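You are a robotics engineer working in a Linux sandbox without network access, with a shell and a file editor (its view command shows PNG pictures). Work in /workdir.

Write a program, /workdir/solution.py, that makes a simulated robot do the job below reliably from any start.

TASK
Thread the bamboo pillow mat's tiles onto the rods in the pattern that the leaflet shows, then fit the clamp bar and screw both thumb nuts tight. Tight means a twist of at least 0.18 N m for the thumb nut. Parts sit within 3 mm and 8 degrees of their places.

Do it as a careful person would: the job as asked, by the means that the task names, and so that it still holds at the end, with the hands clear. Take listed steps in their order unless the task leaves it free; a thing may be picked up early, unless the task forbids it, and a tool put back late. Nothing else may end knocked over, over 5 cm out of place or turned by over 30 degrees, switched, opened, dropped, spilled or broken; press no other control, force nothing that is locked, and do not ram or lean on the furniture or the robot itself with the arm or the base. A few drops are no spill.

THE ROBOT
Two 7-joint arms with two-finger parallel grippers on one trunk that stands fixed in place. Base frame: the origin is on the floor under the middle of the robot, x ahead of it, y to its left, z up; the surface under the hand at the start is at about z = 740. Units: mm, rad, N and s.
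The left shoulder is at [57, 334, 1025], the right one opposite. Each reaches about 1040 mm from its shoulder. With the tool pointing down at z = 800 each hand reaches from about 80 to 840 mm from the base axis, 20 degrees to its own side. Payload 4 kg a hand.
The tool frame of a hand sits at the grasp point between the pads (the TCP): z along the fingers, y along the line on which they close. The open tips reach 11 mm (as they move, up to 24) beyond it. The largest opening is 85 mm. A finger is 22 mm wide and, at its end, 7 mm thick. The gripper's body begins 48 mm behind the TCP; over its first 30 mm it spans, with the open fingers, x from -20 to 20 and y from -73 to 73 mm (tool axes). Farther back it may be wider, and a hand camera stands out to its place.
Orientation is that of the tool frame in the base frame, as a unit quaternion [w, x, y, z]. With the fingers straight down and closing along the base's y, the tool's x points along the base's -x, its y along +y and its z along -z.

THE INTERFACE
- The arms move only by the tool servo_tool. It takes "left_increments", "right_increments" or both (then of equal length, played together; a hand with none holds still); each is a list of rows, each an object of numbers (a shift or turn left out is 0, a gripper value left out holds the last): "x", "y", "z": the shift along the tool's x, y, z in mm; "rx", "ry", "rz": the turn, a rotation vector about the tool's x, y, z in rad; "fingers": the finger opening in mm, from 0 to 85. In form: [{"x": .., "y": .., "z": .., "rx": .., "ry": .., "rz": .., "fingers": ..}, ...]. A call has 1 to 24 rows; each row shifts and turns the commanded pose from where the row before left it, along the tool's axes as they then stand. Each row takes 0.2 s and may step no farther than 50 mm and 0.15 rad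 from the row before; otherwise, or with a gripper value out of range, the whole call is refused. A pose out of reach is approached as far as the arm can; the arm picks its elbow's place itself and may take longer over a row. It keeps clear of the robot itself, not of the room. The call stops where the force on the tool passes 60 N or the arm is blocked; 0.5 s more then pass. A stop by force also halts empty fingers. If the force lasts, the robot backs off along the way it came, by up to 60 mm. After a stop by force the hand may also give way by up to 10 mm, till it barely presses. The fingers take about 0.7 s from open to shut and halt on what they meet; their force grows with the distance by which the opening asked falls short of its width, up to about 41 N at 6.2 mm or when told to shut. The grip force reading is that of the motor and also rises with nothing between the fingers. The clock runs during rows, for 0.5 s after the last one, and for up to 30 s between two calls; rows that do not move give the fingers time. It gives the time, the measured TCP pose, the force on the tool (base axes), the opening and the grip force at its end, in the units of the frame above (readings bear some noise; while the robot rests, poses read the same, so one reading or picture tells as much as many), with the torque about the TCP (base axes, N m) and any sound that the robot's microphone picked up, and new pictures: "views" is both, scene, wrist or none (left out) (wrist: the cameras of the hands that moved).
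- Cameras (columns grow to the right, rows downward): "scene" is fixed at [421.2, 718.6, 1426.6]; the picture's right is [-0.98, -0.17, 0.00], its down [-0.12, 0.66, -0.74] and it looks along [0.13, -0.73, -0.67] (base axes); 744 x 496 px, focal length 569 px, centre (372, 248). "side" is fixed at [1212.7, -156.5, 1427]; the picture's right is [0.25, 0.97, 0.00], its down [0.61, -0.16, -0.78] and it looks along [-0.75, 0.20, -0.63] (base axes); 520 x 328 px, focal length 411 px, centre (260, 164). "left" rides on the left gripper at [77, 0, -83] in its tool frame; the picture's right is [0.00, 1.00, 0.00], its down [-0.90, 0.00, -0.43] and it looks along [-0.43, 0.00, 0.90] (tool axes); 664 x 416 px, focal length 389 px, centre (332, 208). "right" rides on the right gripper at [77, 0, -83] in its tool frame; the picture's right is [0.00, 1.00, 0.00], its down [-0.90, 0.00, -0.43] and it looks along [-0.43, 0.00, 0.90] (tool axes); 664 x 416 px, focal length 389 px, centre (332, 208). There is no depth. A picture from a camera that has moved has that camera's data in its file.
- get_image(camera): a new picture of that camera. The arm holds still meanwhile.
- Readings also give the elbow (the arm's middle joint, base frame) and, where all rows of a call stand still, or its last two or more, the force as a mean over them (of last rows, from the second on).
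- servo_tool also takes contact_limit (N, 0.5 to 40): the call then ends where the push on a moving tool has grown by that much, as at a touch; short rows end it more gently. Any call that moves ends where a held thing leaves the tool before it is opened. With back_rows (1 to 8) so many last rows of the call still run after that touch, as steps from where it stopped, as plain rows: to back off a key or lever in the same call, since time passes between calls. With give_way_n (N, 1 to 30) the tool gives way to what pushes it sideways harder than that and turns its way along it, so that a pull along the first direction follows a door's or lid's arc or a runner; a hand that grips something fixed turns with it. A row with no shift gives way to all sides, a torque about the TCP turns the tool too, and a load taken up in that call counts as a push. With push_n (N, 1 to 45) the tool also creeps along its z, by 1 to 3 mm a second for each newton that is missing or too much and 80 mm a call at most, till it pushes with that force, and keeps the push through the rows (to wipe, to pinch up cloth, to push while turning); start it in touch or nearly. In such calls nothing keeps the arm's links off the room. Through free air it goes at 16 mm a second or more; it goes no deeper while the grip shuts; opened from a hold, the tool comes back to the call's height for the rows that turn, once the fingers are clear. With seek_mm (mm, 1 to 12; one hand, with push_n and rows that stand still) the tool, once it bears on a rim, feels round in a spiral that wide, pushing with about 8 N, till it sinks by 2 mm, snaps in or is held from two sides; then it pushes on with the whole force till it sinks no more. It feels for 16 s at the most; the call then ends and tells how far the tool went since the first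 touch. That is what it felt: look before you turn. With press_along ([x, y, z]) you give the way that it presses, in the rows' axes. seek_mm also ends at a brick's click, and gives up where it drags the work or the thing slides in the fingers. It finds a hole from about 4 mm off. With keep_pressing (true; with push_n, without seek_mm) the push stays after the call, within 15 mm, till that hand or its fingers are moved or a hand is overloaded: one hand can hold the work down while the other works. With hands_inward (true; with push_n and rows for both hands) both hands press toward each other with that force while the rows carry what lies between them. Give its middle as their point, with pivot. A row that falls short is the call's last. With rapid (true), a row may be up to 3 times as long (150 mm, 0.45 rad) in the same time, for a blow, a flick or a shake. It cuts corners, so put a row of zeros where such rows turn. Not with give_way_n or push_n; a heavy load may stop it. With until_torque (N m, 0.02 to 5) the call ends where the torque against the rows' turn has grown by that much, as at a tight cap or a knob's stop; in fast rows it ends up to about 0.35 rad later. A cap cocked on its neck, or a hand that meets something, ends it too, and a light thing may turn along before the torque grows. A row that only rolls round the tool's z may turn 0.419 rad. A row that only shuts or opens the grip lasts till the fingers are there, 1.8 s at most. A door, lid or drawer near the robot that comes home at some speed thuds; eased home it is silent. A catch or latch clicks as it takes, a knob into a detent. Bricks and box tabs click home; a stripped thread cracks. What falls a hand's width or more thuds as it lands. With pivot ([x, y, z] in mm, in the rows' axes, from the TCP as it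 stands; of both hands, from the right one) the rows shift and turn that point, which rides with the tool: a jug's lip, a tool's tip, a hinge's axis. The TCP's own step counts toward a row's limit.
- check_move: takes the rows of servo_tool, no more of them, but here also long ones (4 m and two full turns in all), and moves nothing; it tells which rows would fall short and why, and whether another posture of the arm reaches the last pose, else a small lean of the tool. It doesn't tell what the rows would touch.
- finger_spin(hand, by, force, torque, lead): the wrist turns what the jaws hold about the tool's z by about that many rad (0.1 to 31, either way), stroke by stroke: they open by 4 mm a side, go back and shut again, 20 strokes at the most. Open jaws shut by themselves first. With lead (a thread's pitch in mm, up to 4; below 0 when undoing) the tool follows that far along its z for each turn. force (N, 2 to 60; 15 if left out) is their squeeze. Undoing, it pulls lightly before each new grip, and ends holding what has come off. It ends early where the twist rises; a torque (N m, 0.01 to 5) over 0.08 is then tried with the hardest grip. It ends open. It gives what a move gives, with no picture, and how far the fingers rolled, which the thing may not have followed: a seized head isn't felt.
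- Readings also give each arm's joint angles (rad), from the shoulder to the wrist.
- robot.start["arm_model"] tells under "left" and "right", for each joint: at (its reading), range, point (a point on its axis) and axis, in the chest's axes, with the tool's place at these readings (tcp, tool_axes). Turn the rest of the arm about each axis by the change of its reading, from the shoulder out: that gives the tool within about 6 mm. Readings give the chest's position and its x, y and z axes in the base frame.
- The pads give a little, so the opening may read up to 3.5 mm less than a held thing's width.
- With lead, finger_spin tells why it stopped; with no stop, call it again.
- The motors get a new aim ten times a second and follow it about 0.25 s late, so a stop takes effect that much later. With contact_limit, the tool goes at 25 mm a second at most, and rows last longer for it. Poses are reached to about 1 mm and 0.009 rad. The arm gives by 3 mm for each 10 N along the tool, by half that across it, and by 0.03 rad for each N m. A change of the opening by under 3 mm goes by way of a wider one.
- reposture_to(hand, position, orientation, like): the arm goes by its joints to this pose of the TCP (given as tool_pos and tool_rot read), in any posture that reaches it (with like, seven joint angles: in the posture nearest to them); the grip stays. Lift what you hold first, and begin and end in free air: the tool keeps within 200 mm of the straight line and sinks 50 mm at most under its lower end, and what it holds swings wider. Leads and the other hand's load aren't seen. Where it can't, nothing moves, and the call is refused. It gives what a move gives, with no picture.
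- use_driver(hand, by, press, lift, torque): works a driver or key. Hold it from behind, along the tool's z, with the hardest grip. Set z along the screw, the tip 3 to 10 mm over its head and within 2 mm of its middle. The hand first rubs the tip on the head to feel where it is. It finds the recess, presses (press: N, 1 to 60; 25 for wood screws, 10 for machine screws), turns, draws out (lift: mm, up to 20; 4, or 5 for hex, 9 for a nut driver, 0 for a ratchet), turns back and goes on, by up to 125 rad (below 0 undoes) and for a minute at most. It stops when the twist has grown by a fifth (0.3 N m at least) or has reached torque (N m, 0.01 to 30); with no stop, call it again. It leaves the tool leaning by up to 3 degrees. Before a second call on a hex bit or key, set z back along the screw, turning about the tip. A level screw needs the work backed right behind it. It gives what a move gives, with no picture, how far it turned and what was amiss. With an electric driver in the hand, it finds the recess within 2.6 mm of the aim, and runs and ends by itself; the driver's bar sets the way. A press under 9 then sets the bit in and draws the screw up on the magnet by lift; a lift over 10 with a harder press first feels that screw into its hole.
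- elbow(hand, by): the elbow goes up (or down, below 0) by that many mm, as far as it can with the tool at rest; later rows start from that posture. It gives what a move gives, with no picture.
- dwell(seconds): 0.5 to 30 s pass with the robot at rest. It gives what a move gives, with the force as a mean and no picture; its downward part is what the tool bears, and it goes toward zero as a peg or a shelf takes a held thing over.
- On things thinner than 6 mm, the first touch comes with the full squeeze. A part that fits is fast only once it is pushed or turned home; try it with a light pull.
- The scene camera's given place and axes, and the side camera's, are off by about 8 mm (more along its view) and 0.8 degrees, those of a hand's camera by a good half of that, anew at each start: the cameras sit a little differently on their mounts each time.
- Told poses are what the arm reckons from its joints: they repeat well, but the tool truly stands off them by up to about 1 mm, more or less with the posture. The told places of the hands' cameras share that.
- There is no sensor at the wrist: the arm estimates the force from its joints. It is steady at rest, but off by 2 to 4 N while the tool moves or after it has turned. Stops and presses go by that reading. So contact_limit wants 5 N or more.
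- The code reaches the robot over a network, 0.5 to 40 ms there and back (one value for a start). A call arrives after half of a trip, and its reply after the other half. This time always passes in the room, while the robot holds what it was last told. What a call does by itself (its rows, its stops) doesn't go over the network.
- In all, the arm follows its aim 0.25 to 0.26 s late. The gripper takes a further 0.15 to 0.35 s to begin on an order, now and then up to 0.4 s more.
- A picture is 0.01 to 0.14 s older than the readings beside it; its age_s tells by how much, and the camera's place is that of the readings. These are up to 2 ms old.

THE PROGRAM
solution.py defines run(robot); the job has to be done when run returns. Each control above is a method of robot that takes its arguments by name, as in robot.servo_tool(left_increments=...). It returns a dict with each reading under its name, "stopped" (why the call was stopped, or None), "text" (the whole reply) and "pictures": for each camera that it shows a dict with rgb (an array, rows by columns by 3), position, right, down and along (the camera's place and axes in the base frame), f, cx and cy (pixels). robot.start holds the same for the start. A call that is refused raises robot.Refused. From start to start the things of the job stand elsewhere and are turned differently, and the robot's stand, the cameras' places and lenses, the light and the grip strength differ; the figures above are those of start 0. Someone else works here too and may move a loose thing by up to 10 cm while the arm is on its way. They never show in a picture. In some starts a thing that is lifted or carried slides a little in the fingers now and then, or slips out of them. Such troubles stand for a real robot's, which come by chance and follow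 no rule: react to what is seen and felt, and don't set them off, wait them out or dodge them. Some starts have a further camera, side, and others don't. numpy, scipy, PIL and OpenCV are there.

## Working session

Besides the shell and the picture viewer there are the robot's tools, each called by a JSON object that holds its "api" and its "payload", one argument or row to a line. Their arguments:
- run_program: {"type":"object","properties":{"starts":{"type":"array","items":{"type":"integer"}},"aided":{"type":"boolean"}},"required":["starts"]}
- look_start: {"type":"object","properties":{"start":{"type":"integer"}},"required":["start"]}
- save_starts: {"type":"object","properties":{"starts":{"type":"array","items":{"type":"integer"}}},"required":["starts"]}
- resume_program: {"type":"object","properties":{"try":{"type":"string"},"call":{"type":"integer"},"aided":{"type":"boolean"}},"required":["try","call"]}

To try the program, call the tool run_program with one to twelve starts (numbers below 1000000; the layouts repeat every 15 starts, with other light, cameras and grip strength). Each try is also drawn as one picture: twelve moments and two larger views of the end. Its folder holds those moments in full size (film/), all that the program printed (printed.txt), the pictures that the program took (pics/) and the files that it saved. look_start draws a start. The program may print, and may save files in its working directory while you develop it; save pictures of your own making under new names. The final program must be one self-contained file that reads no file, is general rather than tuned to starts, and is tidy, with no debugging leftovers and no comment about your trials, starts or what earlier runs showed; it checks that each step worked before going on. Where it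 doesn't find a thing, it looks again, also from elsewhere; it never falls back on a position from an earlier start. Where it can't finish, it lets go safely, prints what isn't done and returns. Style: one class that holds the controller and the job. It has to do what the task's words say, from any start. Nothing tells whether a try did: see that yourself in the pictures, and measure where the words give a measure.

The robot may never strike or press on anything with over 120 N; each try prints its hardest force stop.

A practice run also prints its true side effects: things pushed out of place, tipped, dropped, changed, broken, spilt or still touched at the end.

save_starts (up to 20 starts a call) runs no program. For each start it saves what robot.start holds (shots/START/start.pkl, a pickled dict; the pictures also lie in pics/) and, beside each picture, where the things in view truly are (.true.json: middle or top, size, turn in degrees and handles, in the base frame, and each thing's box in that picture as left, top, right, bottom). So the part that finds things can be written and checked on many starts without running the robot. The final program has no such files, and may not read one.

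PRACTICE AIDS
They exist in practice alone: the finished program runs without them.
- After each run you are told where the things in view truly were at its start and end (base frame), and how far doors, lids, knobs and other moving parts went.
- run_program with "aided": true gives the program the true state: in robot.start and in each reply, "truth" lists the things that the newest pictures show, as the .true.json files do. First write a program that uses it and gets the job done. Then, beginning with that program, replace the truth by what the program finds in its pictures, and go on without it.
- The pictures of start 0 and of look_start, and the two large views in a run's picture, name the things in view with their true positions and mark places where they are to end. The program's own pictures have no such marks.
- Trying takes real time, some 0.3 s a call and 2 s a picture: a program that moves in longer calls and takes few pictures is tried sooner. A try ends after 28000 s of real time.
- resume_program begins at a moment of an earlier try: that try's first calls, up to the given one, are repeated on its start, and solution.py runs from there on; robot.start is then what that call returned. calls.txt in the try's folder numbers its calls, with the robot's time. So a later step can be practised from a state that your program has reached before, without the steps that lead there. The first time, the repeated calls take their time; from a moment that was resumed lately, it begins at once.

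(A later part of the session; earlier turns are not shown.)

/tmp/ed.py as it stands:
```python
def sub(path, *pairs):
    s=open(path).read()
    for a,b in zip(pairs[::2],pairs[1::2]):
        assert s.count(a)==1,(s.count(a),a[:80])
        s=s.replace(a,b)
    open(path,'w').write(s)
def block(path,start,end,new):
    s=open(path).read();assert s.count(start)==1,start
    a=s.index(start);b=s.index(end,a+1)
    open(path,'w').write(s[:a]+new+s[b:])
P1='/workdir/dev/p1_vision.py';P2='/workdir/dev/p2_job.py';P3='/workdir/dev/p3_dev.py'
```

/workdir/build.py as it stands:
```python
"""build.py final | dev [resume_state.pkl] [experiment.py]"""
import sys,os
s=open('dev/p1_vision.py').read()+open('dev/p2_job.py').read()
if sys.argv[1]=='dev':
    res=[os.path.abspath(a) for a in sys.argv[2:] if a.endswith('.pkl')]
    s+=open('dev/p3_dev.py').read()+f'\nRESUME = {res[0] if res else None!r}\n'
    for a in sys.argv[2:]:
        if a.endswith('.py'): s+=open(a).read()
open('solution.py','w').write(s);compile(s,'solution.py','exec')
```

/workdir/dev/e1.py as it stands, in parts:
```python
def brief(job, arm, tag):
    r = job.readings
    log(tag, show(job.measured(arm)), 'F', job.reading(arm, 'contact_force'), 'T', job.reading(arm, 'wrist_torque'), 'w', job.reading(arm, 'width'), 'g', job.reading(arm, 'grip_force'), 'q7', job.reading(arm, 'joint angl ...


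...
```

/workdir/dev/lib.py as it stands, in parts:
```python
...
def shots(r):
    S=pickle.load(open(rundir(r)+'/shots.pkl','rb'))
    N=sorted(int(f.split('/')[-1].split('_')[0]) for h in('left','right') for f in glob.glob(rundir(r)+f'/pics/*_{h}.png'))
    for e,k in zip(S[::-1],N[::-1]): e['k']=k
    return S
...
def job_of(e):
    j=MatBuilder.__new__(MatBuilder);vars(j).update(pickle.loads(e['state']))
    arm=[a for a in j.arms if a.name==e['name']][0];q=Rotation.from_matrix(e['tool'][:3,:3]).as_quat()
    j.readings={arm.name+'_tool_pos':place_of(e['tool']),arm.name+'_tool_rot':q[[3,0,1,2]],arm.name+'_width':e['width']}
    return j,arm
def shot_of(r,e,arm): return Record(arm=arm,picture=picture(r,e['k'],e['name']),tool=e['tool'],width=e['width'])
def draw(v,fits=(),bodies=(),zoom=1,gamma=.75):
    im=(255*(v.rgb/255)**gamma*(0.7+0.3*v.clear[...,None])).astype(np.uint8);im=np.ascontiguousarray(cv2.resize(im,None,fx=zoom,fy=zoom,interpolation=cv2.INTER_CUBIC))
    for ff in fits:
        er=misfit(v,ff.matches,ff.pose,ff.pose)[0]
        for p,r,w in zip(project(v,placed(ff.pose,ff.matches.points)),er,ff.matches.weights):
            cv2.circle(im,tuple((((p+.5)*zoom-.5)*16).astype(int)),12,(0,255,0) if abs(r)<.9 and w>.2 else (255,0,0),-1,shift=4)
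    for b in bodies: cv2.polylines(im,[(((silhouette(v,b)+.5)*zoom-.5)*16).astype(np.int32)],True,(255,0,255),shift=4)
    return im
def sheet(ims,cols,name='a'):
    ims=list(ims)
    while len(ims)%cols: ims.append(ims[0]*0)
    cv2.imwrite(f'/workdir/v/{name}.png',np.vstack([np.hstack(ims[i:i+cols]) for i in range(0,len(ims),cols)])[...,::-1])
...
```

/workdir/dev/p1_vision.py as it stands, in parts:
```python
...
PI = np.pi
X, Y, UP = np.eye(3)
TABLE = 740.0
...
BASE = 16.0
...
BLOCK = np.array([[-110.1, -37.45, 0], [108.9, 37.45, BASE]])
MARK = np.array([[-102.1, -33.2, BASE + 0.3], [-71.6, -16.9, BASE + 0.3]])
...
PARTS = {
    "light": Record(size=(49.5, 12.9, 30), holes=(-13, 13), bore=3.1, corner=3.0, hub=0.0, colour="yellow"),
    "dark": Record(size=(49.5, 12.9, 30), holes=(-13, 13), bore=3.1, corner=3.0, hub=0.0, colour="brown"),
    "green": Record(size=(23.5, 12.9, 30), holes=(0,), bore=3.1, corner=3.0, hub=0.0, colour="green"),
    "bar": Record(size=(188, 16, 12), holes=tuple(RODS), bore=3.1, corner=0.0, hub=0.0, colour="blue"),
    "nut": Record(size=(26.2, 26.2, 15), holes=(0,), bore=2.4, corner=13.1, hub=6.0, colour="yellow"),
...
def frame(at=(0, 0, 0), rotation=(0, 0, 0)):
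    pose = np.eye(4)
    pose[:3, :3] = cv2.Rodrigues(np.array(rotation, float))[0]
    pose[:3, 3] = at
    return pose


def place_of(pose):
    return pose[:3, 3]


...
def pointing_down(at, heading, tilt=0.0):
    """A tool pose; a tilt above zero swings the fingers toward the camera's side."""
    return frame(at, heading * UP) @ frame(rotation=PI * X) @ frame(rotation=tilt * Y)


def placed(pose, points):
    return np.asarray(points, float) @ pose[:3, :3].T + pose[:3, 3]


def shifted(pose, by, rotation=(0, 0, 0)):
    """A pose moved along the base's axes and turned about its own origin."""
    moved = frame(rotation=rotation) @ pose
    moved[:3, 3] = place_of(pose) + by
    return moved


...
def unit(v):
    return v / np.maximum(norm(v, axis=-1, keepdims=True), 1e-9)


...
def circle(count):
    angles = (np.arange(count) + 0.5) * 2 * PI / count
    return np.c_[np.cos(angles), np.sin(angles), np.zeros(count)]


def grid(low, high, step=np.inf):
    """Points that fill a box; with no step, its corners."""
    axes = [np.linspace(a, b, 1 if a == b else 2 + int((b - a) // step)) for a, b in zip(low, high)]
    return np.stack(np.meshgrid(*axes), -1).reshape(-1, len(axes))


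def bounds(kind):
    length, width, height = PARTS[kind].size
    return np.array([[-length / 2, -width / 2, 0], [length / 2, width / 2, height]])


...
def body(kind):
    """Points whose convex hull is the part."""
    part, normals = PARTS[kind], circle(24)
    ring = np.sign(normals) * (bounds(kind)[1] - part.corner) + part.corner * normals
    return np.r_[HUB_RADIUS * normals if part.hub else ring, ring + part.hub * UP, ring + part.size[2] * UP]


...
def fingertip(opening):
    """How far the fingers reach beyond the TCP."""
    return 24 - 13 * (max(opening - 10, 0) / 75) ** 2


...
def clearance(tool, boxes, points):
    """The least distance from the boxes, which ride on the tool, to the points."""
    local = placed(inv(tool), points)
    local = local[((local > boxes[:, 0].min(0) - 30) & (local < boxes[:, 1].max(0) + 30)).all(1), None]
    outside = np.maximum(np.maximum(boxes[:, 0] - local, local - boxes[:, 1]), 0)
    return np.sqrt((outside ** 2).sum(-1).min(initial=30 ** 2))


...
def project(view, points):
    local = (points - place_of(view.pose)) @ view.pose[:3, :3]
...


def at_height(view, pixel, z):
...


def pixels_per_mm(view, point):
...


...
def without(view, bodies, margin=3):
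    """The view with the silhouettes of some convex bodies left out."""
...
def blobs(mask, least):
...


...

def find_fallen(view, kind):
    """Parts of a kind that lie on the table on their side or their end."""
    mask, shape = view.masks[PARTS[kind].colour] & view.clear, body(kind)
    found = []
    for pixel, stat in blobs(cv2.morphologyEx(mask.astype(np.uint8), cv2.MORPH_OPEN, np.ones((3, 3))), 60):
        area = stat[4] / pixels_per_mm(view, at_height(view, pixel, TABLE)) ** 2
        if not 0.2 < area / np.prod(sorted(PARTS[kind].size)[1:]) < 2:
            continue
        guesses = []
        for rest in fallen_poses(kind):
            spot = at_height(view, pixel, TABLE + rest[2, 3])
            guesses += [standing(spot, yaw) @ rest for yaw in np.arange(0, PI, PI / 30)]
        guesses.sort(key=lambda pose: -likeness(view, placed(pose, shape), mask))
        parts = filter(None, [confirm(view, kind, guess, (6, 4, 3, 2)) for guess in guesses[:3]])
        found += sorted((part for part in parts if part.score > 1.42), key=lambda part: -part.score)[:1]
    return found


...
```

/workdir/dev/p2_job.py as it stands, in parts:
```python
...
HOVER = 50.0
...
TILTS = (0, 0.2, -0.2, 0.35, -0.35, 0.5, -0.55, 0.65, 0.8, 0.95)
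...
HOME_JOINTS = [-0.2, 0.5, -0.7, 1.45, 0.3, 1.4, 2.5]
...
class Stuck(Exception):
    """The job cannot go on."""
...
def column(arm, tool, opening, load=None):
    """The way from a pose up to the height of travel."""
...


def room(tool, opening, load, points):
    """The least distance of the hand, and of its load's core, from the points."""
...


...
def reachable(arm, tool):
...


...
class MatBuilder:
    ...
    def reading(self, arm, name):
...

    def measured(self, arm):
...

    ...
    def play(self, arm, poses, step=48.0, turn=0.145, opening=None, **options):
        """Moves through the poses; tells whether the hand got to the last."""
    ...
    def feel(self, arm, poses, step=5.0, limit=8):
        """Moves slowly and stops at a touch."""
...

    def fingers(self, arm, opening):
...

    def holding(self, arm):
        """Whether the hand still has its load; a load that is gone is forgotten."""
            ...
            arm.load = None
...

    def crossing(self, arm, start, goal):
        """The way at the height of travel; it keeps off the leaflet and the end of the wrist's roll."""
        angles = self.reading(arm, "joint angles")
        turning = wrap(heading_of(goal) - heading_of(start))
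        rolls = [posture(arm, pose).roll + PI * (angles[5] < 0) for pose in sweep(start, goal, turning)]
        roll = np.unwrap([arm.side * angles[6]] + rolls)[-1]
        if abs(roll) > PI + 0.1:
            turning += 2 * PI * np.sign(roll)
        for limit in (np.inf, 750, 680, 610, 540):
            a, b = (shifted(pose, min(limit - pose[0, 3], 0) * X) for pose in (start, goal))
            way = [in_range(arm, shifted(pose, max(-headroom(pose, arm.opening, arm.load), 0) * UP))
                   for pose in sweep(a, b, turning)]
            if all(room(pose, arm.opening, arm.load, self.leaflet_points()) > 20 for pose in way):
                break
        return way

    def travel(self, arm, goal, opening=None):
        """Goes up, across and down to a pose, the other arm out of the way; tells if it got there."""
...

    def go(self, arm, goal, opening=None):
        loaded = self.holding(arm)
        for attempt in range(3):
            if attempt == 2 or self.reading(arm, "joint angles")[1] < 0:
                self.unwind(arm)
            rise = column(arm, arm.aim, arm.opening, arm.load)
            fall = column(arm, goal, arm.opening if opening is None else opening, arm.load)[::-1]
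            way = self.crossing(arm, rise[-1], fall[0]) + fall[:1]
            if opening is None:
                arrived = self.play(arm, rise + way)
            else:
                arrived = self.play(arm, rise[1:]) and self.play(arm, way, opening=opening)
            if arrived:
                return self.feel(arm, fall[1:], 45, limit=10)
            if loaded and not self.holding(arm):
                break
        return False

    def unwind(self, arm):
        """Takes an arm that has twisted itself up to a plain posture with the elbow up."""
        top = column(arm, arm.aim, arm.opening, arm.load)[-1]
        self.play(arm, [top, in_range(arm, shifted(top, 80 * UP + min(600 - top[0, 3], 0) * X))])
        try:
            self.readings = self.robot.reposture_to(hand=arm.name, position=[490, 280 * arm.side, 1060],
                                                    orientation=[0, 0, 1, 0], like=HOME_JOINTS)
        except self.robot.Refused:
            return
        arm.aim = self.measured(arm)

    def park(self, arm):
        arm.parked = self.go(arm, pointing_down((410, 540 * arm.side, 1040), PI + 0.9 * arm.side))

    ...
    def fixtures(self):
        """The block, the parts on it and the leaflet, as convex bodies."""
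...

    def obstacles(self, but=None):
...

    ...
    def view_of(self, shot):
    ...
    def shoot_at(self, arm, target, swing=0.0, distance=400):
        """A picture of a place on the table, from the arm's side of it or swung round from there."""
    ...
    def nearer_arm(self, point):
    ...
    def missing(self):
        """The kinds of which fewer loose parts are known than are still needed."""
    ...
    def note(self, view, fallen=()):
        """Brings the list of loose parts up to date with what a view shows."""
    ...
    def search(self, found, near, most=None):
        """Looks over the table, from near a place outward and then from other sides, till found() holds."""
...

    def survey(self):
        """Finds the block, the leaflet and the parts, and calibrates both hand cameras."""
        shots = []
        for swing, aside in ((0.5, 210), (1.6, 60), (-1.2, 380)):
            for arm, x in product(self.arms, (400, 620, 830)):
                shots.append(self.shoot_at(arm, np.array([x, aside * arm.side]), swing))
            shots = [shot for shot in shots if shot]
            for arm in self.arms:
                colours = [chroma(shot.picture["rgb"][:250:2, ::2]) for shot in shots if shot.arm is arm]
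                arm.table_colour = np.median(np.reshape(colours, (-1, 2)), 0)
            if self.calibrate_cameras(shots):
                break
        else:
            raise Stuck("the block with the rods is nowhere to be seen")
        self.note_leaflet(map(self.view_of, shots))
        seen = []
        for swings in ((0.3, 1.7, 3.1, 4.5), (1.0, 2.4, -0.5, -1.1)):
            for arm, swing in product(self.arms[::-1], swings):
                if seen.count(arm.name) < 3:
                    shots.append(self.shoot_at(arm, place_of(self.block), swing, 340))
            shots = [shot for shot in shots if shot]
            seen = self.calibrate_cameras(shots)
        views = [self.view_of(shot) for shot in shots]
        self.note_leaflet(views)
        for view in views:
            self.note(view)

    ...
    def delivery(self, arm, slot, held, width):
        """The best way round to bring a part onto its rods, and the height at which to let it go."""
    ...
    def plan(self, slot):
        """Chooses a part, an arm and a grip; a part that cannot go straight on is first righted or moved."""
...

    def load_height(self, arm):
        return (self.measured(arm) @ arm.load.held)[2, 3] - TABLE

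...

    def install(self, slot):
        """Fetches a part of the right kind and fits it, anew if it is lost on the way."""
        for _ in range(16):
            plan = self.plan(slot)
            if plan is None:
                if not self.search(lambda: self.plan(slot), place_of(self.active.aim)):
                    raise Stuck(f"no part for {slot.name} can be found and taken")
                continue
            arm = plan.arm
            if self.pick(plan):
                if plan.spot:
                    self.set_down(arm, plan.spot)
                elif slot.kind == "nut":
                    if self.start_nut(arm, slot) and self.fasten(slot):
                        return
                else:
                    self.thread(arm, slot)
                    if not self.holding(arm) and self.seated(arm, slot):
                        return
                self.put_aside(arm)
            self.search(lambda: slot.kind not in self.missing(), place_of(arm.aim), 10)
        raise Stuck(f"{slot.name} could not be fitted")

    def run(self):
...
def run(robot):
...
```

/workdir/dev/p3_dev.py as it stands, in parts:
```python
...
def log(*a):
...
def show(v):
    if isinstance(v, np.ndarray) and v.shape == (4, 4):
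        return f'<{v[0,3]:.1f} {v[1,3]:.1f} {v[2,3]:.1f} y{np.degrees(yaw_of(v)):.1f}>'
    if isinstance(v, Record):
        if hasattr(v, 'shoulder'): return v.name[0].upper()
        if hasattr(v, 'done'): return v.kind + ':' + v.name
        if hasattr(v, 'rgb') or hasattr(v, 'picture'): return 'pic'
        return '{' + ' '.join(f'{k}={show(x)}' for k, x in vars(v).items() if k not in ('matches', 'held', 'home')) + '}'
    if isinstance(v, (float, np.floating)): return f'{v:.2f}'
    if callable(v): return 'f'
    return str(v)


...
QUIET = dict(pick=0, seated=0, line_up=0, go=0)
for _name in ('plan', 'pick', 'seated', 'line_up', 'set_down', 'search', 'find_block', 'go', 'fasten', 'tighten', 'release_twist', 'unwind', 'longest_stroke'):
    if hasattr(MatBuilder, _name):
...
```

View /workdir/v/a.png

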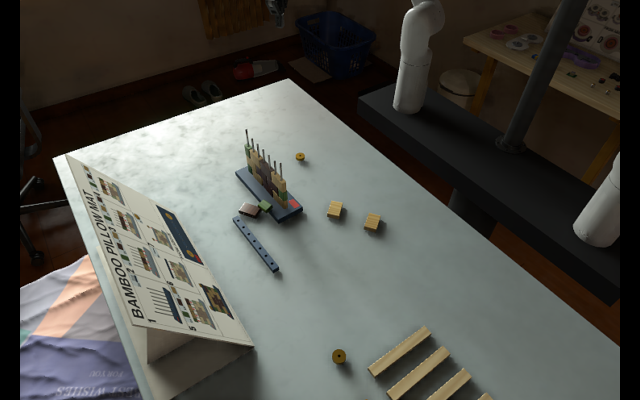

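```bash
cd /workdir && awk -F'[][]' '$2>=255 && $2<=372' runs/015_start150/log.txt | grep -v "block True\|load True\|extra" | sed 's/ width.*arm=/ /; s/ cost.*spot/ spot/; s/ score=[0-9.]*//' | cut -c1-205 | head -48
```

```text
[256]    off right True <371.0 48.4 971.8 y157.8> [-0.8  0.2  0.1] [ 5.  -5.   1.7] [0.663, 0.553, -0.155, 1.382, 3.014, -1.292, -1.148]
[257]    off right True <366.3 46.0 979.9 y-159.6> [ 0.5 -0.   0. ] [ 1.6  2.3 -3. ] [0.997, 0.469, 0.175, 1.464, 3.054, -1.215, -0.454]
[258]   search f [393.5  56.4 817.1] 10 -> True 
[258]   plan -> {part={kind=green pose=<587.2 -100.9 750.9 y-97.0> misses=0} tool=<589.6 -100.6 769.1 y-174.3> tilt=-0.55 skew=0 L spot={part={kind=green pose=<411.1 56.5 740.0 y45.0> score=1.50 misses=0} 
[259]    off right True <408.5 -540.4 1040.1 y128.4> [-1.5 -0.4  0.1] [-0.9 -1.8 -0.5] [0.112, 0.309, 0.887, 1.613, 2.896, -1.333, -0.091]
[272]   set_down L {part={kind=green pose=<411.1 56.5 740.0 y45.0> misses=0} pose=<411.1 56.5 770.0 y45.0> tool=<398.2 43.6 767.5 y44.9> width=12.90 opening=22.90 skew=0} -> None 
[272]   search f [388.9  33.5 778.6] 10 -> True 
[272]   plan -> {part={kind=green pose=<411.1 56.5 740.0 y45.0> misses=0} tool=<411.1 56.5 780.0 y-135.0> tilt=0 skew=0 L spot=None} 
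[286] == install light:tile 2 of row 4 t 667.2 real 1900
[286]   plan -> {part={kind=light pose=<642.5 -58.1 739.0 y-94.1> misses=0} tool=<642.5 -58.1 779.0 y85.9> tilt=0 skew=0 R spot=None} 
[288]    off right True <643.9 -58.0 943.7 y85.8> [1.4 0.1 0.1] [-0.   0.  -2.5] [0.707, 0.984, 0.866, 0.784, 2.456, -1.583, -1.784]
[289]    off right True <642.7 -58.9 828.8 y85.8> [ 0.2 -0.8 -0.2] [-0.   0.  -2.5] [0.744, 1.08, 0.819, 0.988, 2.416, -1.325, -1.709]
[291]    off right True <641.3 -58.4 780.1 y85.8> [-0.3  0.4  0.2] [-0.   0.   0.3] [0.749, 1.14, 0.801, 1.031, 2.381, -1.237, -1.682]
[292]    off right True <641.3 -58.4 780.3 y85.8> [0.  0.  0.2] [-0.   0.   0.2] [0.749, 1.14, 0.801, 1.031, 2.381, -1.237, -1.682]
[292]   DROP x -> 10/13
[293]    off right True <531.5 105.6 960.8 y85.2> [ 0.3  0.2 -0.2] [-1.6 -3.3 -2. ] [1.014, 0.97, 0.873, 0.754, 2.459, -1.62, -2.114]
[294]   line_up R light:tile 2 of row 4 -> None 
[295]    off right True <412.0 115.6 961.2 y85.2> [0.1 0.2 0.4] [-2.6 -3.6 -1.4] [1.328, 0.794, 0.913, 1.178, 2.539, -1.435, -2.154]
[297]    off right True <605.4 62.3 960.6 y85.2> [-0.3 -0.8 -0.2] [-1.1 -2.3 -1.4] [0.796, 1.063, 0.85, 0.49, 2.417, -1.728, -2.084]
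[299]    off right True <475.1 55.5 1055.6 y-168.4> [ 0.5  0.5 -0.2] [ 6.2 -1.4 -0. ] [1.009, 0.672, 0.609, 0.941, 2.772, -1.618, -0.326]
[301]    off right True <471.6 86.7 1055.2 y111.7> [-0.4  0.5  0.3] [2.3 0.6 2.3] [1.225, 0.661, 0.909, 1.086, 2.595, -1.459, -1.646]
[303]    off right True <549.3 23.9 1055.6 y-74.8> [ 0.2 -0.4 -0.2] [-6.3  2.6 -2.2] [0.787, 0.803, 0.522, 0.658, 2.775, -1.758, 1.365]
[304]    off right True <555.9 18.8 1056.1 y-59.4> [ 0.1 -0.1  0.3] [ 1.7 -1.   2. ] [0.766, 0.787, 0.48, 0.682, 2.805, -1.723, 1.637]
[305]   seated R light:tile 2 of row 4 -> False 
[306]    off right True <526.2 15.5 979.7 y-173.6> [-0.3  0.  -0.2] [-1.9 -2.1 -1.1] [1.033, 0.808, 0.915, 1.075, 2.532, -1.51, -0.15]
[307]   search f [ 555.9   18.8 1056.1] 10 -> True 
[307]   plan -> {part={kind=light pose=<620.0 72.8 763.4 y115.6> misses=0} tool=<619.2 75.1 794.8 y-70.3> tilt=-0.55 skew=0 R spot={part={kind=light pose=<411.1 56.5 740.0 y0.0> score=1.50 misses=0} pose=<
[308]    off right True <619.5 75.0 945.8 y-70.3> [ 0.3 -0.1 -0.1] [ 1.  -0.8 -0.6] [0.476, 0.995, 0.276, 0.73, 2.358, -1.484, 1.684]
[309]    off right True <618.5 74.9 844.7 y-70.4> [-0.7 -0.2 -0.1] [-0.2 -1.7 -3.6] [0.485, 1.08, 0.26, 0.876, 2.325, -1.299, 1.824]
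[311]    off right True <617.9 73.9 796.4 y-73.7> [ 0.1  0.4 -0. ] [-2.7 -1.  -0.1] [0.489, 1.115, 0.251, 0.967, 2.286, -1.176, 1.862]
[312]    off right True <618.0 73.9 796.6 y-73.7> [0.1 0.  0.2] [-1.9 -0.7 -0.1] [0.489, 1.115, 0.251, 0.967, 2.286, -1.176, 1.862]
[313]    off right False <423.6 59.1 962.4 y-13.4> [43.9  2.7 15.1] [  36.6  286.6 -229.5] [1.916, 1.442, 2.005, 1.717, 2.025, -1.279, 2.796]
[314]    off right True <379.6 56.7 947.4 y0.1> [-0.1  0.3  0.1] [-4.2  5.4 -5.4] [1.803, 2.07, 2.698, 2.032, 1.573, -1.735, 3.056]
[315]    off right False <379.9 56.8 936.7 y-0.1> [  0.2   0.4 119.4] [-3.3  6.4 -7.1] [1.785, 2.107, 2.724, 2.037, 1.55, -1.763, 3.035]
[315]    touch <379.9 56.8 936.7 y-0.1> goal <379.7 56.4 817.3 y0.0> F [-1.4, 0.8, 0.1] w 12.9
[315]   go R <379.7 56.4 817.3 y0.0> None -> False 
[315]   set_down R {part={kind=light pose=<411.1 56.5 740.0 y0.0> misses=0} pose=<411.1 56.5 770.0 y0.0> tool=<379.7 56.4 767.3 y0.0> width=12.90 opening=22.90 skew=0} -> None 
[316]    off right True <379.8 56.5 947.3 y0.1> [ 0.1  0.1 -0. ] [ 0.8 -0.8  2. ] [1.803, 2.077, 2.702, 2.044, 1.564, -1.733, 3.06]
[317]    off right False <379.5 56.5 938.4 y0.1> [ -0.2   0.1 121.1] [ 0.8 -0.8  2. ] [1.787, 2.108, 2.726, 2.049, 1.545, -1.758, 3.04]
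[317]    touch <379.5 56.5 938.4 y0.1> goal <379.7 56.4 817.3 y0.0> F [-0.9, 0.9, 1.1] w 12.9
[317]   go R <379.7 56.4 817.3 y0.0> None -> False 
[317]   set_down R {part={kind=light pose=<411.1 56.5 770.0 y0.0> misses=0} pose=<411.1 56.5 770.0 y0.0> tool=<379.7 56.4 767.3 y0.0> width=12.90 opening=22.90 skew=0} -> None 
[318]    off right True <379.7 56.4 946.9 y0.1> [-0.  -0.  -0.4] [ 0.8 -0.8  2. ] [1.801, 2.079, 2.707, 2.044, 1.562, -1.735, 3.06]
[319]    off right False <380.1 56.0 935.9 y0.1> [  0.4  -0.4 118.6] [ 0.8 -0.8  2. ] [1.808, 2.105, 2.693, 2.053, 1.55, -1.73, 3.04]
[319]    touch <380.1 56.0 935.9 y0.1> goal <379.7 56.4 817.3 y0.0> F [0.7, -0.9, 0.9] w 12.9
[319]   go R <379.7 56.4 817.3 y0.0> None -> False 
[319]   set_down R {part={kind=light pose=<411.1 56.5 770.0 y0.0> misses=0} pose=<411.1 56.5 770.0 y0.0> tool=<379.7 56.4 767.3 y0.0> width=12.90 opening=22.90 skew=0} -> None 
[320]    off right False <380.5 55.1 947.0 y0.4> [-210.7  312.4  -34. ] [ 1223.5  -225.4 -2503. ] [1.695, 2.121, 2.859, 2.051, 1.51, -1.866, 3.058]
```

```bash
cd /workdir; awk -F'[][]' '$2>=321 && $2<=372' runs/015_start150/log.txt | grep -v "block True\|load True\|extra\|touch\|off right True" | sed 's/ width.*arm=/ /; s/ cost.*spot/ spot/; s/ score=[0-9.]*//' | cut -c1-165 | head -30; for r in runs/01[45]*; do n=$(grep -c "off [a-z]* True" $r/log.txt); u=$(grep -c unwind $r/log.txt); f=$(grep -c "off [a-z]* False" $r/log.txt); [ $n$u$f != 000 ] && echo $r offTrue $n offFalse $f unwind $u; done; grep -n "def servo" -A12 dev/p2_job.py | head -14
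```

```text
[321]    off right False <380.3 55.5 947.7 y0.4> [-211.   312.9  -33.3] [ 1223.4  -224.9 -2503.9] [1.695, 2.119, 2.859, 2.049, 1.511, -1.866, 3.058]
[322]    off right False <380.6 56.6 966.9 y0.4> [  0.3   1.1 -60.8] [0. 0. 0.] [1.552, 2.094, 3.058, 2.025, 1.468, -2.033, 3.065]
[323]   unwind R -> None 
[324]    off right False <381.3 57.2 965.8 y-0.2> [-219.5  328.7  -15.7] [ 1321.5  -152.  -2592.7] [1.552, 2.093, 3.053, 2.025, 1.461, -2.033, 3.061]
[324]   go R <620.0 -300.0 816.0 y180.0> None -> False 
[343]   search f [381.3  57.2 965.9] 10 -> True 
[343]   plan -> {part={kind=light pose=<582.5 261.0 746.6 y39.8> misses=0} tool=<595.6 245.2 765.7 y-50.2> tilt=-0.55 skew=0 L spot={part={kind=light pose=<411.1 56.
[355]   set_down L {part={kind=light pose=<411.1 56.5 740.0 y0.0> misses=0} pose=<411.1 56.5 740.0 y0.0> tool=<411.1 75.6 760.6 y-89.9> width=49.50 opening=59.50 ske
[355]   search f [412.1  90.1 769.9] 10 -> True 
[355]   plan -> {part={kind=light pose=<411.1 56.5 740.0 y0.0> misses=0} tool=<411.1 56.5 780.0 y180.0> tilt=0 skew=0 L spot=None} 
[368] == install light:tile 3 of row 4 t 832.8 real 2298
[368]   plan -> {part={kind=light pose=<629.7 719.6 746.5 y63.0> misses=0} tool=<638.1 715.3 765.6 y153.0> tilt=-0.55 skew=0 L spot={part={kind=light pose=<411.1 56.
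runs/014_start102 offTrue 2 offFalse 0 unwind 0
runs/014_start103 offTrue 1 offFalse 0 unwind 0
runs/014_start107 offTrue 1 offFalse 2 unwind 0
runs/014_start11 offTrue 1 offFalse 2 unwind 0
runs/014_start114 offTrue 3 offFalse 3 unwind 0
runs/014_start6 offTrue 7 offFalse 4 unwind 1
runs/015_start0 offTrue 2 offFalse 3 unwind 0
runs/015_start1 offTrue 2 offFalse 4 unwind 0
runs/015_start150 offTrue 91 offFalse 9 unwind 1
runs/015_start152 offTrue 2 offFalse 2 unwind 0
runs/015_start157 offTrue 0 offFalse 1 unwind 0
runs/015_start160 offTrue 0 offFalse 1 unwind 0
runs/015_start163 offTrue 0 offFalse 3 unwind 0
runs/015_start164 offTrue 0 offFalse 2 unwind 0
runs/015_start3 offTrue 1 offFalse 3 unwind 0
runs/015_start5 offTrue 1 offFalse 5 unwind 0
runs/015_start8 offTrue 1 offFalse 4 unwind 0
runs/015_start9 offTrue 0 offFalse 4 unwind 0
203:    def servo(self, arm, rows, aim, **options):
204-        """Plays rows and tells if the hand got to the aim; the next rows count from where it is."""
205-        try:
206-            self.readings = self.robot.servo_tool(**{f"{arm.name}_increments": rows}, **options)
207-        except self.robot.Refused as refusal:
208-            self.readings = {**self.robot.dwell(seconds=0.5), "stopped": str(refusal)}
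209-        pose = self.measured(arm)
210-        turn = rotation_of(pose @ inv(aim))
211-        arrived = not self.readings["stopped"] and apart(pose, aim) < 7 and norm(turn) < 0.03
212-        arm.aim = shifted(pose, 0, -0.7 * turn) if arrived else pose
213-        return arrived
214-
215-    def play(self, arm, poses, step=48.0, turn=0.145, opening=None, **options):
```

```bash
cd /workdir && grep -n "reposture" runs/015_start150/calls.txt runs/014_start6/calls.txt | cut -c1-300; grep -m3 -B4 "off right True" runs/015_start150/log.txt | tail -8 | sed 's/ width.*arm=/ /; s/ cost.*spot/ spot/; s/ score=[0-9.]*//' | cut -c1-330; awk -F'[][]' '$2>=324 && $2<=328' runs/015_start150/log.txt | cut -c1-170; grep -h "off [a-z]* False" runs/015_start{0,5,8,9}/log.txt | cut -c1-150 | head -8
```

```text
runs/014_start6/calls.txt:3:3 11.3 s reposture_to
[252]   DROP x -> 9/20
[253]    extra servo_tool {'heard': 'thud'}
[254]   set_down R {part={kind=green pose=<411.1 56.5 740.0 y0.0> misses=0} pose=<411.1 56.5 740.0 y0.0> tool=<392.9 56.5 767.5 y-0.1> width=12.90 opening=22.90 skew=0} -> None 
[256]    off right True <371.0 48.4 971.8 y157.8> [-0.8  0.2  0.1] [ 5.  -5.   1.7] [0.663, 0.553, -0.155, 1.382, 3.014, -1.292, -1.148]
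[257]    off right True <366.3 46.0 979.9 y-159.6> [ 0.5 -0.   0. ] [ 1.6  2.3 -3. ] [0.997, 0.469, 0.175, 1.464, 3.054, -1.215, -0.454]
[258]   search f [393.5  56.4 817.1] 10 -> True 
[258]   plan -> {part={kind=green pose=<587.2 -100.9 750.9 y-97.0> misses=0} tool=<589.6 -100.6 769.1 y-174.3> tilt=-0.55 skew=0 L spot={part={kind=green pose=<411.1 56.5 740.0 y45.0> score=1.50 misses=0} pose=<411.1 56.5 770.0 y45.0> tool=<398.2 43.6 767.5 y44.9> width=12.90 opening=22.90 skew=0}} 
[259]    off right True <408.5 -540.4 1040.1 y128.4> [-1.5 -0.4  0.1] [-0.9 -1.8 -0.5] [0.112, 0.309, 0.887, 1.613, 2.896, -1.333, -0.091]
[324]    extra servo_tool {'right hand out of reach, approached as far as the arm can': 'row 1 (row 1: joint 3, 6, 7 at its end (1 is at the shoulder); short by 17.0 mm a
[324]    off right False <381.3 57.2 965.8 y-0.2> [-219.5  328.7  -15.7] [ 1321.5  -152.  -2592.7] [1.552, 2.093, 3.053, 2.025, 1.461, -2.033, 3.061]
[324]   go R <620.0 -300.0 816.0 y180.0> None -> False 
[325]    extra servo_tool {'heard': 'thud'}
[325]    off right True <381.3 57.2 965.9 y-0.3> [0.  0.  0.1] [1.7 0.  1. ] [1.552, 2.093, 3.053, 2.025, 1.461, -2.033, 3.061]
[326]    extra servo_tool {'heard': 'thud, thud'}
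[326]    off right True <402.0 -386.2 1021.8 y-171.7> [-0.6 -0.3  0.9] [-2.4 -8.9  1.6] [0.752, 0.918, 1.827, 1.635, 2.496, -1.822, 1.225]
[327]    off right True <409.6 -540.2 1040.3 y128.2> [-0.4 -0.2  0.3] [ 1.8 -0.9 -4.9] [0.354, 0.831, 1.829, 1.613, 2.332, -1.731, 0.518]
[70]    off right False <530.2 78.6 846.7 y85.4> [ -0.9  -0.8 -80.1] [1.6 4.2 0. ] [0.44, 1.016, -0.679, 1.047, 0.597, 1.253, 0.442]
[98]    off right False <536.1 142.0 860.9 y85.4> [  0.3  -3.9 -80.2] [15.6  0.8  0.1] [0.597, 1.073, -0.55, 0.787, 0.475, 1.346, 0.51]
[370]    off right False <522.8 -12.3 922.2 y55.2> [-0.4 -0.1 -8.2] [ 6.3 -3.  -2.4] [0.375, 0.735, -0.429, 1.253, 0.298, 1.21, 0.155]
[43]    off right False <558.3 -105.0 874.2 y92.8> [ -1.   -0.1 -65. ] [ 0. -0. -0.] [0.08, 0.815, -0.649, 1.37, 0.511, 1.126, 0.819]
[69]    off right False <554.6 -15.3 849.3 y92.5> [  0.5  -2.6 -79.8] [ 11.7 -16.7  -1.6] [0.274, 0.887, -0.56, 1.267, 0.459, 1.084, 0.749]
[97]    off right False <552.3 48.3 860.1 y92.4> [ -0.2  -4.3 -80.2] [9.9 1.6 0. ] [0.414, 0.948, -0.525, 1.073, 0.422, 1.199, 0.721]
[138]    off left False <558.3 -92.5 861.4 y-88.2> [ -2.7   0.7 -80.2] [-14.3   5.3 -17. ] [0.607, 0.995, -0.239, 0.869, 0.195, 1.286, 0.747]
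[152]    off left False <560.5 -105.6 858.8 y-87.7> [ -0.3   1.3 -80.3] [-3.1 11.3  0. ] [0.648, 1.04, -0.199, 0.773, 0.173, 1.349, 0.744]
```

```bash
cd /workdir && cat > /tmp/e2.py <<'E'
exec(open('/tmp/ed.py').read())
block(P1,'def find_fallen(view, kind):','        guesses = []\n        for rest','''def patches(view, kind):
    """The middle pixels of patches that have a kind's colour and about its size."""
    mask = (view.masks[PARTS[kind].colour] & view.clear).astype(np.uint8)
    face = np.prod(sorted(PARTS[kind].size)[1:])
    return [pixel for pixel, stat in blobs(cv2.morphologyEx(mask, cv2.MORPH_OPEN, np.ones((3, 3))), 60)
            if 0.2 < stat[4] / pixels_per_mm(view, at_height(view, pixel, TABLE)) ** 2 / face < 2]


def find_fallen(view, kind):
    """Parts of a kind that lie on the table on their side or their end."""
    mask, shape = view.masks[PARTS[kind].colour] & view.clear, body(kind)
    found = []
    for pixel in patches(view, kind):
''')
sub(P2,'''            if attempt == 2 or self.reading(arm, "joint angles")[1] < 0:
''','''            angles = self.reading(arm, "joint angles")
            if attempt == 2 or not 0 < angles[1] < 1.75 or angles[5] < 0:
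''')
block(P2,'''        try:
            self.readings = self.robot.reposture_to''','    def park','''        for position in ([490, 280 * arm.side, 1060], [*arm.aim[:2, 3], 1100], [400, 450 * arm.side, 1150]):
            try:
                self.readings = self.robot.reposture_to(hand=arm.name, position=list(map(float, position)),
                                                        orientation=[0, 0, 1, 0], like=HOME_JOINTS)
            except self.robot.Refused:
                continue
            arm.aim = self.measured(arm)
            return

''')
sub(P2,'''    def survey(self):''','''    def strays(self, kind, place, swing):
        """Spots on or by the block that show a kind's colour where no part is known, from near a place outward."""
        shot = self.shoot_at(self.nearer_arm(place), place, swing, 340)
        if not shot:
            return []
        view = self.view_of(shot)
        self.note(view, self.missing())
        block, *known = self.fixtures() + [placed(part.pose, body(part.kind)) for part in self.parts]
        view = without(view, known + [block if kind == "bar" else placed(self.block, grid(*MARK))], 4)
        spots = [at_height(view, pixel, TABLE + BASE + 6) for pixel in patches(view, kind)]
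        return sorted((spot for spot in spots if clearance(self.block, BLOCK[None], spot[None]) < 29),
                      key=lambda spot: norm(spot - place))

    def survey(self):''')
sub(P2,'''    def load_height(self, arm):''','''    def drag(self, spot, part=None):
        """Presses the shut fingers on a part that cannot be gripped, and draws it into the open."""
        points = self.obstacles(part)
        pull = max(70 * circle(16), key=lambda pull: sum(
            min(norm((points - spot - share * pull)[:, :2], axis=1).min(), 50) for share in (0.25, 0.5, 1))
            - 0.2 * norm((spot + pull)[:2] - (520, 0)))
        at = np.append((spot + 3 * unit(pull))[:2], TABLE + BASE + 6)
        first = self.nearer_arm(spot)
        for tilt, arm, heading in product(TILTS, sorted(self.arms, key=lambda arm: arm is not first),
                                          np.arange(12) * PI / 6):
            tool = pointing_down(at, heading, tilt) @ frame((6 * np.sign(tilt), 0, -fingertip(0)))
            if all(reachable(arm, pose) and all(room(up, 0, None, points) > 3 for up in column(arm, pose, 0))
                   for pose in (tool, shifted(tool, pull))):
                break
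        else:
            return False
        if not self.travel(arm, shifted(tool, HOVER * UP), 0):
            return False
        if not self.feel(arm, [shifted(tool, -BASE * UP)], 2.5, limit=5):
            self.play(arm, [shifted(arm.aim, pull)], 5, push_n=4, press_along=(-arm.aim[2, :3]).tolist())
        self.parts = [other for other in self.parts if other is not part]
        self.search(lambda: not self.missing(), spot + pull, 4)
        return True

    def clear_block(self, kind):
        """Looks for a lost part that lies on the block or leans on it; tells if one was found."""
        for swing, side in product((0.5, 1.9, -1.4), (1, -1)):
            spots = self.strays(kind, placed(self.block, 60 * side * Y), swing)
            spots = spots and self.strays(kind, spots[0], swing) or spots
            if kind not in self.missing() or (spots and self.drag(spots[0])):
                return True
        return False

    def load_height(self, arm):''')
block(P2,'''            if plan is None:
''','            arm = plan.arm\n            if self.pick','''            if plan is None:
                self.free_part(slot)
                continue
''')
sub(P2,'''    def install(self, slot):''','''    def free_part(self, slot):
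        """With no part fit to be taken, draws a known one out of its corner or looks for a lost one."""
        if any(self.drag(placed(part.pose, bounds(part.kind).mean(0)), part)
               for part in self.parts if part.kind == slot.kind):
            return
        if slot.kind in self.missing() and self.clear_block(slot.kind):
            return
        if not self.search(lambda: slot.kind not in self.missing() or self.plan(slot), place_of(self.active.aim)):
            raise Stuck(f"no part for {slot.name} can be found")

    def install(self, slot):''',
'''            self.search(lambda: slot.kind not in self.missing(), place_of(arm.aim), 10)
''','''            if not self.search(lambda: slot.kind not in self.missing(), place_of(arm.aim), 10):
                self.clear_block(slot.kind)
''')
sub(P3,"'unwind', 'longest_stroke'","'unwind', 'drag', 'strays', 'longest_stroke'")
sub(P3,"    if callable(v): return 'f'","    if callable(v): return 'f'\n    if isinstance(v, list): return str([show(x) for x in v])")
E
python3 /tmp/e2.py; cat > dev/e7.py <<'E'


START = int(os.getcwd().split('start')[-1]) if 'start' in os.getcwd() else 0
RNG = np.random.default_rng(START)
PENDING = [False]
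LIMIT = 4200


class Dropper(Dev):
    def install(self, slot):
        PENDING[0] = slot.kind in ('bar', 'nut') or (self.slots.index(slot) > 1 and RNG.random() < 0.6)
        super().install(slot)

    def line_up(self, arm, slot):
        if PENDING[0] and self.holding(arm):
            PENDING[0] = False
            way = self.delivery(arm, slot, arm.load.held, arm.load.width)
            for _ in range(30):
                at = np.array([RNG.uniform(-90, 90) * (slot.kind != 'bar'), RNG.choice([-1, 1]) * RNG.uniform(17, 42), 0])
                turn = RNG.uniform(-0.5, 0.5) * (slot.kind != 'bar')
                for height in (40, 60, 80, 100, 130):
                    tool = self.block @ frame(at + height * UP, (way.turned + turn) * UP) @ inv(arm.load.held)
                    if reachable(arm, tool) and all(room(t, arm.load.width + 14, arm.load, self.obstacles()) > 6 for t in column(arm, tool, 20, arm.load)):
                        break
                else:
                    continue
                self.travel(arm, tool)
                self.fingers(arm, arm.opening + 14)
                log('  DROP x ->', f'{at.round()}{height}'.replace(' ', ','))
                break
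        return super().line_up(arm, slot)

    def fasten(self, slot):
        slot.done = True
        return True


def experiment(job):
    log('start', START)
    if 150 <= START < 200:
        job.__class__ = Dropper
    job.run()
E
python3 build.py dev dev/e7.py; cat dev/brief.py; cat > /tmp/t1.py <<'E'
exec(open('/workdir/dev/lib.py').read())
for R in('015_start157','015_start163','015_start164','015_start160'):
    S=shots(R);print(R,len(S))
    n=0
    for e in S[-80:]:
        j,a=job_of(e)
        shot=shot_of(R,e,a)
        j.shoot_at=lambda *x:shot
        j.note=lambda *x:None
        c=at_height(j.view_of(shot),np.array([332,208]),740)
        if norm(c[:2]-j.block[:2,3])>150: continue
        out={k:[s[:2].round().astype(int).tolist() for s in j.strays(k,c,0)] for k in PARTS}
        print(' ',e['n'],j.missing(),{k:v for k,v in out.items() if v})
        n+=1
        if n>7: break
E
python3 /tmp/t1.py
```

```text
import sys,re,glob
for d in sorted(glob.glob(f'/workdir/runs/{sys.argv[1]}'+('' if 'start' in sys.argv[1] else '*'))):
    out=[];cur=''
    for l in open(d+'/log.txt'):
        l=l.rstrip();n=l.split(']')[0][1:]
        if '== install' in l:
            out.append(cur);m=re.search(r'install (\w+):(.*) t ',l);cur=f"[{n}]{m[1][0]}"
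        elif ' plan ->' in l:
            m=re.search(r'tilt=(\S+) skew=(\S+) .*?arm=(\w)',l);cur+=(f" {m[3]}{m[1] if m[1]!='0' else ''}"+(f"s{m[2]}" if m[2]!='0' else '')+('' if 'spot=None' in l else '+relay')) if m else ' NOPLAN'
        elif ' load ' in l:
            m=re.search(r'load (\w+) score (\S+) (\S+) moved \[(.*?)\] \[(.*?)\]',l);v=list(map(float,m[4].split()));r=list(map(float,m[5].split()))
            if m[1]!='True' or max(map(abs,v))>1.5 or max(map(abs,r))>40: cur+=f" LOAD({m[1][0]} {m[2]} {m[3]} {v} {r[1]})"
        elif 'block False' in l: cur+=' b'+l.split()[3]
        elif ' touch ' in l: cur+=' T'+re.search(r'<\S+ \S+ (\d+)',l)[1]
        elif ' off ' in l: cur+=' off' if 'False' in l else ' o'
        elif 'STOPPED' in l:
            if 'changed by' not in l and 'it sank' not in l: cur+=' STOP('+l.split('): ')[-1][:24]+')'
        elif 'went since' in l: cur+=' seek'+re.search(r': (\[.*\])',l)[1].replace(' ','')
        elif ' NUT ' in l: cur+=' n'+(re.search(r'(\S+)\s*\] ',l.split('NUT')[1])[1][1:] if 'None' not in l else '?')
        elif 'nut height' in l: cur+=' h'+l.split()[-1]
        elif re.search(r'\]   (\w+) .*-> ',l):
            m=re.search(r'\]   (\w+) .*-> (\S+)',l)
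            if m[1]!='longest_stroke' and not (m[1]=='search' and m[2]=='True' and 0): cur+=f' {m[1]}:{m[2][:5]}'
            else: cur+=' stroke:'+' '.join(re.findall(r'(?:arm|tilt|angle)=(\S+)',l))
        elif 'END' in l: out.append(cur);cur='END '+l.split('END')[1][-60:]
        elif 'Error' in l or 'File' in l: cur+='\n'+l
        elif 'calib' in l: cur=l.split('calib')[1]
    print('##',d.split('/')[-1],re.sub(r'( \S+)\1{2,}',lambda m:m[1]+'*%d'%(len(m[0])//len(m[1])),' | '.join(out+[cur]).replace(' search:True','').replace('set_down:None','sd')))
015_start157 220
  435 ['green'] {'dark': [[600, 16]], 'green': [[599, 176]]}
  440 ['dark', 'green'] {'dark': [[664, 46]], 'green': [[605, 176]]}
  448 ['green'] {'green': [[599, 175]], 'nut': [[630, 106], [602, 104]]}
  453 ['light', 'green'] {'light': [[664, 102]], 'green': [[605, 175]], 'nut': [[664, 102]]}
  456 ['green'] {'green': [[608, 178]]}
  458 ['green'] {'green': [[608, 177]]}
  464 ['green'] {'green': [[603, 177]]}
  516 ['green'] {'green': [[602, 176]]}
015_start163 293
  697 ['light'] {}
  721 ['light'] {}
  763 ['light'] {'light': [[577, -165]], 'nut': [[577, -165]]}
  787 ['light'] {'light': [[567, -170]], 'nut': [[567, -170]]}
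  872 ['light'] {'light': [[573, -155]], 'nut': [[573, -155]]}
015_start164 207
  381 ['green'] {'dark': [[633, -318]], 'green': [[686, -179]]}
  386 ['dark', 'green'] {'dark': [[699, -257]]}
  403 ['green'] {}
  405 ['green'] {}
  407 ['green'] {'green': [[691, -178]]}
  457 ['green'] {}
  461 ['green'] {'green': [[686, -179]]}
  471 ['green'] {}
015_start160 250
  583 ['bar'] {}
  585 ['bar'] {'bar': [[607, 1]]}
  588 ['bar'] {'bar': [[607, -45]]}
  591 ['bar'] {'bar': [[604, -68]]}
  593 ['bar'] {}
  601 [] {}
  612 [] {}
  667 [] {}
```

```bash
cd /workdir && cat > /tmp/t2.py <<'E'
exec(open('/workdir/dev/lib.py').read())
ims=[]
for R,n,k in(('015_start157',435,'dark'),('015_start157',448,'nut'),('015_start164',381,'dark'),('015_start164',405,'green'),('015_start160',593,'bar'),('015_start163',697,'light')):
    e=[e for e in shots(R) if e['n']==n][0]
    j,a=job_of(e);shot=shot_of(R,e,a);v=j.view_of(shot)
    block,*known=j.fixtures()+[placed(p.pose,body(p.kind)) for p in j.parts]
    v=without(v,known+[block if k=='bar' else placed(j.block,grid(*MARK))],4)
    im=draw(v);im[v.masks[PARTS[k].colour]&v.clear]=(255,0,255)
    c=project(v,place_of(j.block)+30*UP).astype(int);im=np.pad(im,((200,200),(200,200),(0,0)))
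    ims.append(im[c[1]+200-150:c[1]+200+150,c[0]+200-170:c[0]+200+170])
sheet(ims,3)
E
python3 /tmp/t2.py
```

```text
(no output)
```

View /workdir/v/a.png

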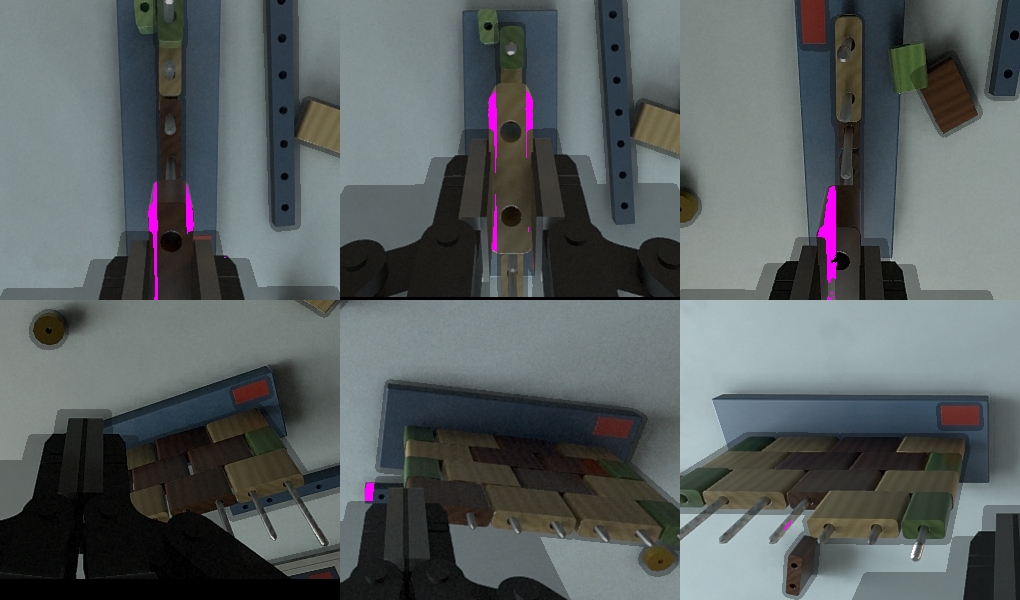

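```bash
cd /workdir && sed -i 's/^LIMIT = 4200/LIMIT = 1500/; s/> 1 and RNG.random() < 0.6/> 0 and RNG.random() < 0.8/' dev/e7.py && python3 - <<'E'
exec(open('/tmp/ed.py').read())
sub('/workdir/dev/brief.py',"""            if m[1]!='longest_stroke' and""","""            if m[1]=='strays': cur+=' s%d'%(l.split('->')[1].count('[')-1)
            elif m[1]=='DROP': cur+=' DROP'+m[2]
            elif m[1]!='longest_stroke' and""")
E
python3 build.py dev dev/e7.py
```

```text
(no output)
```

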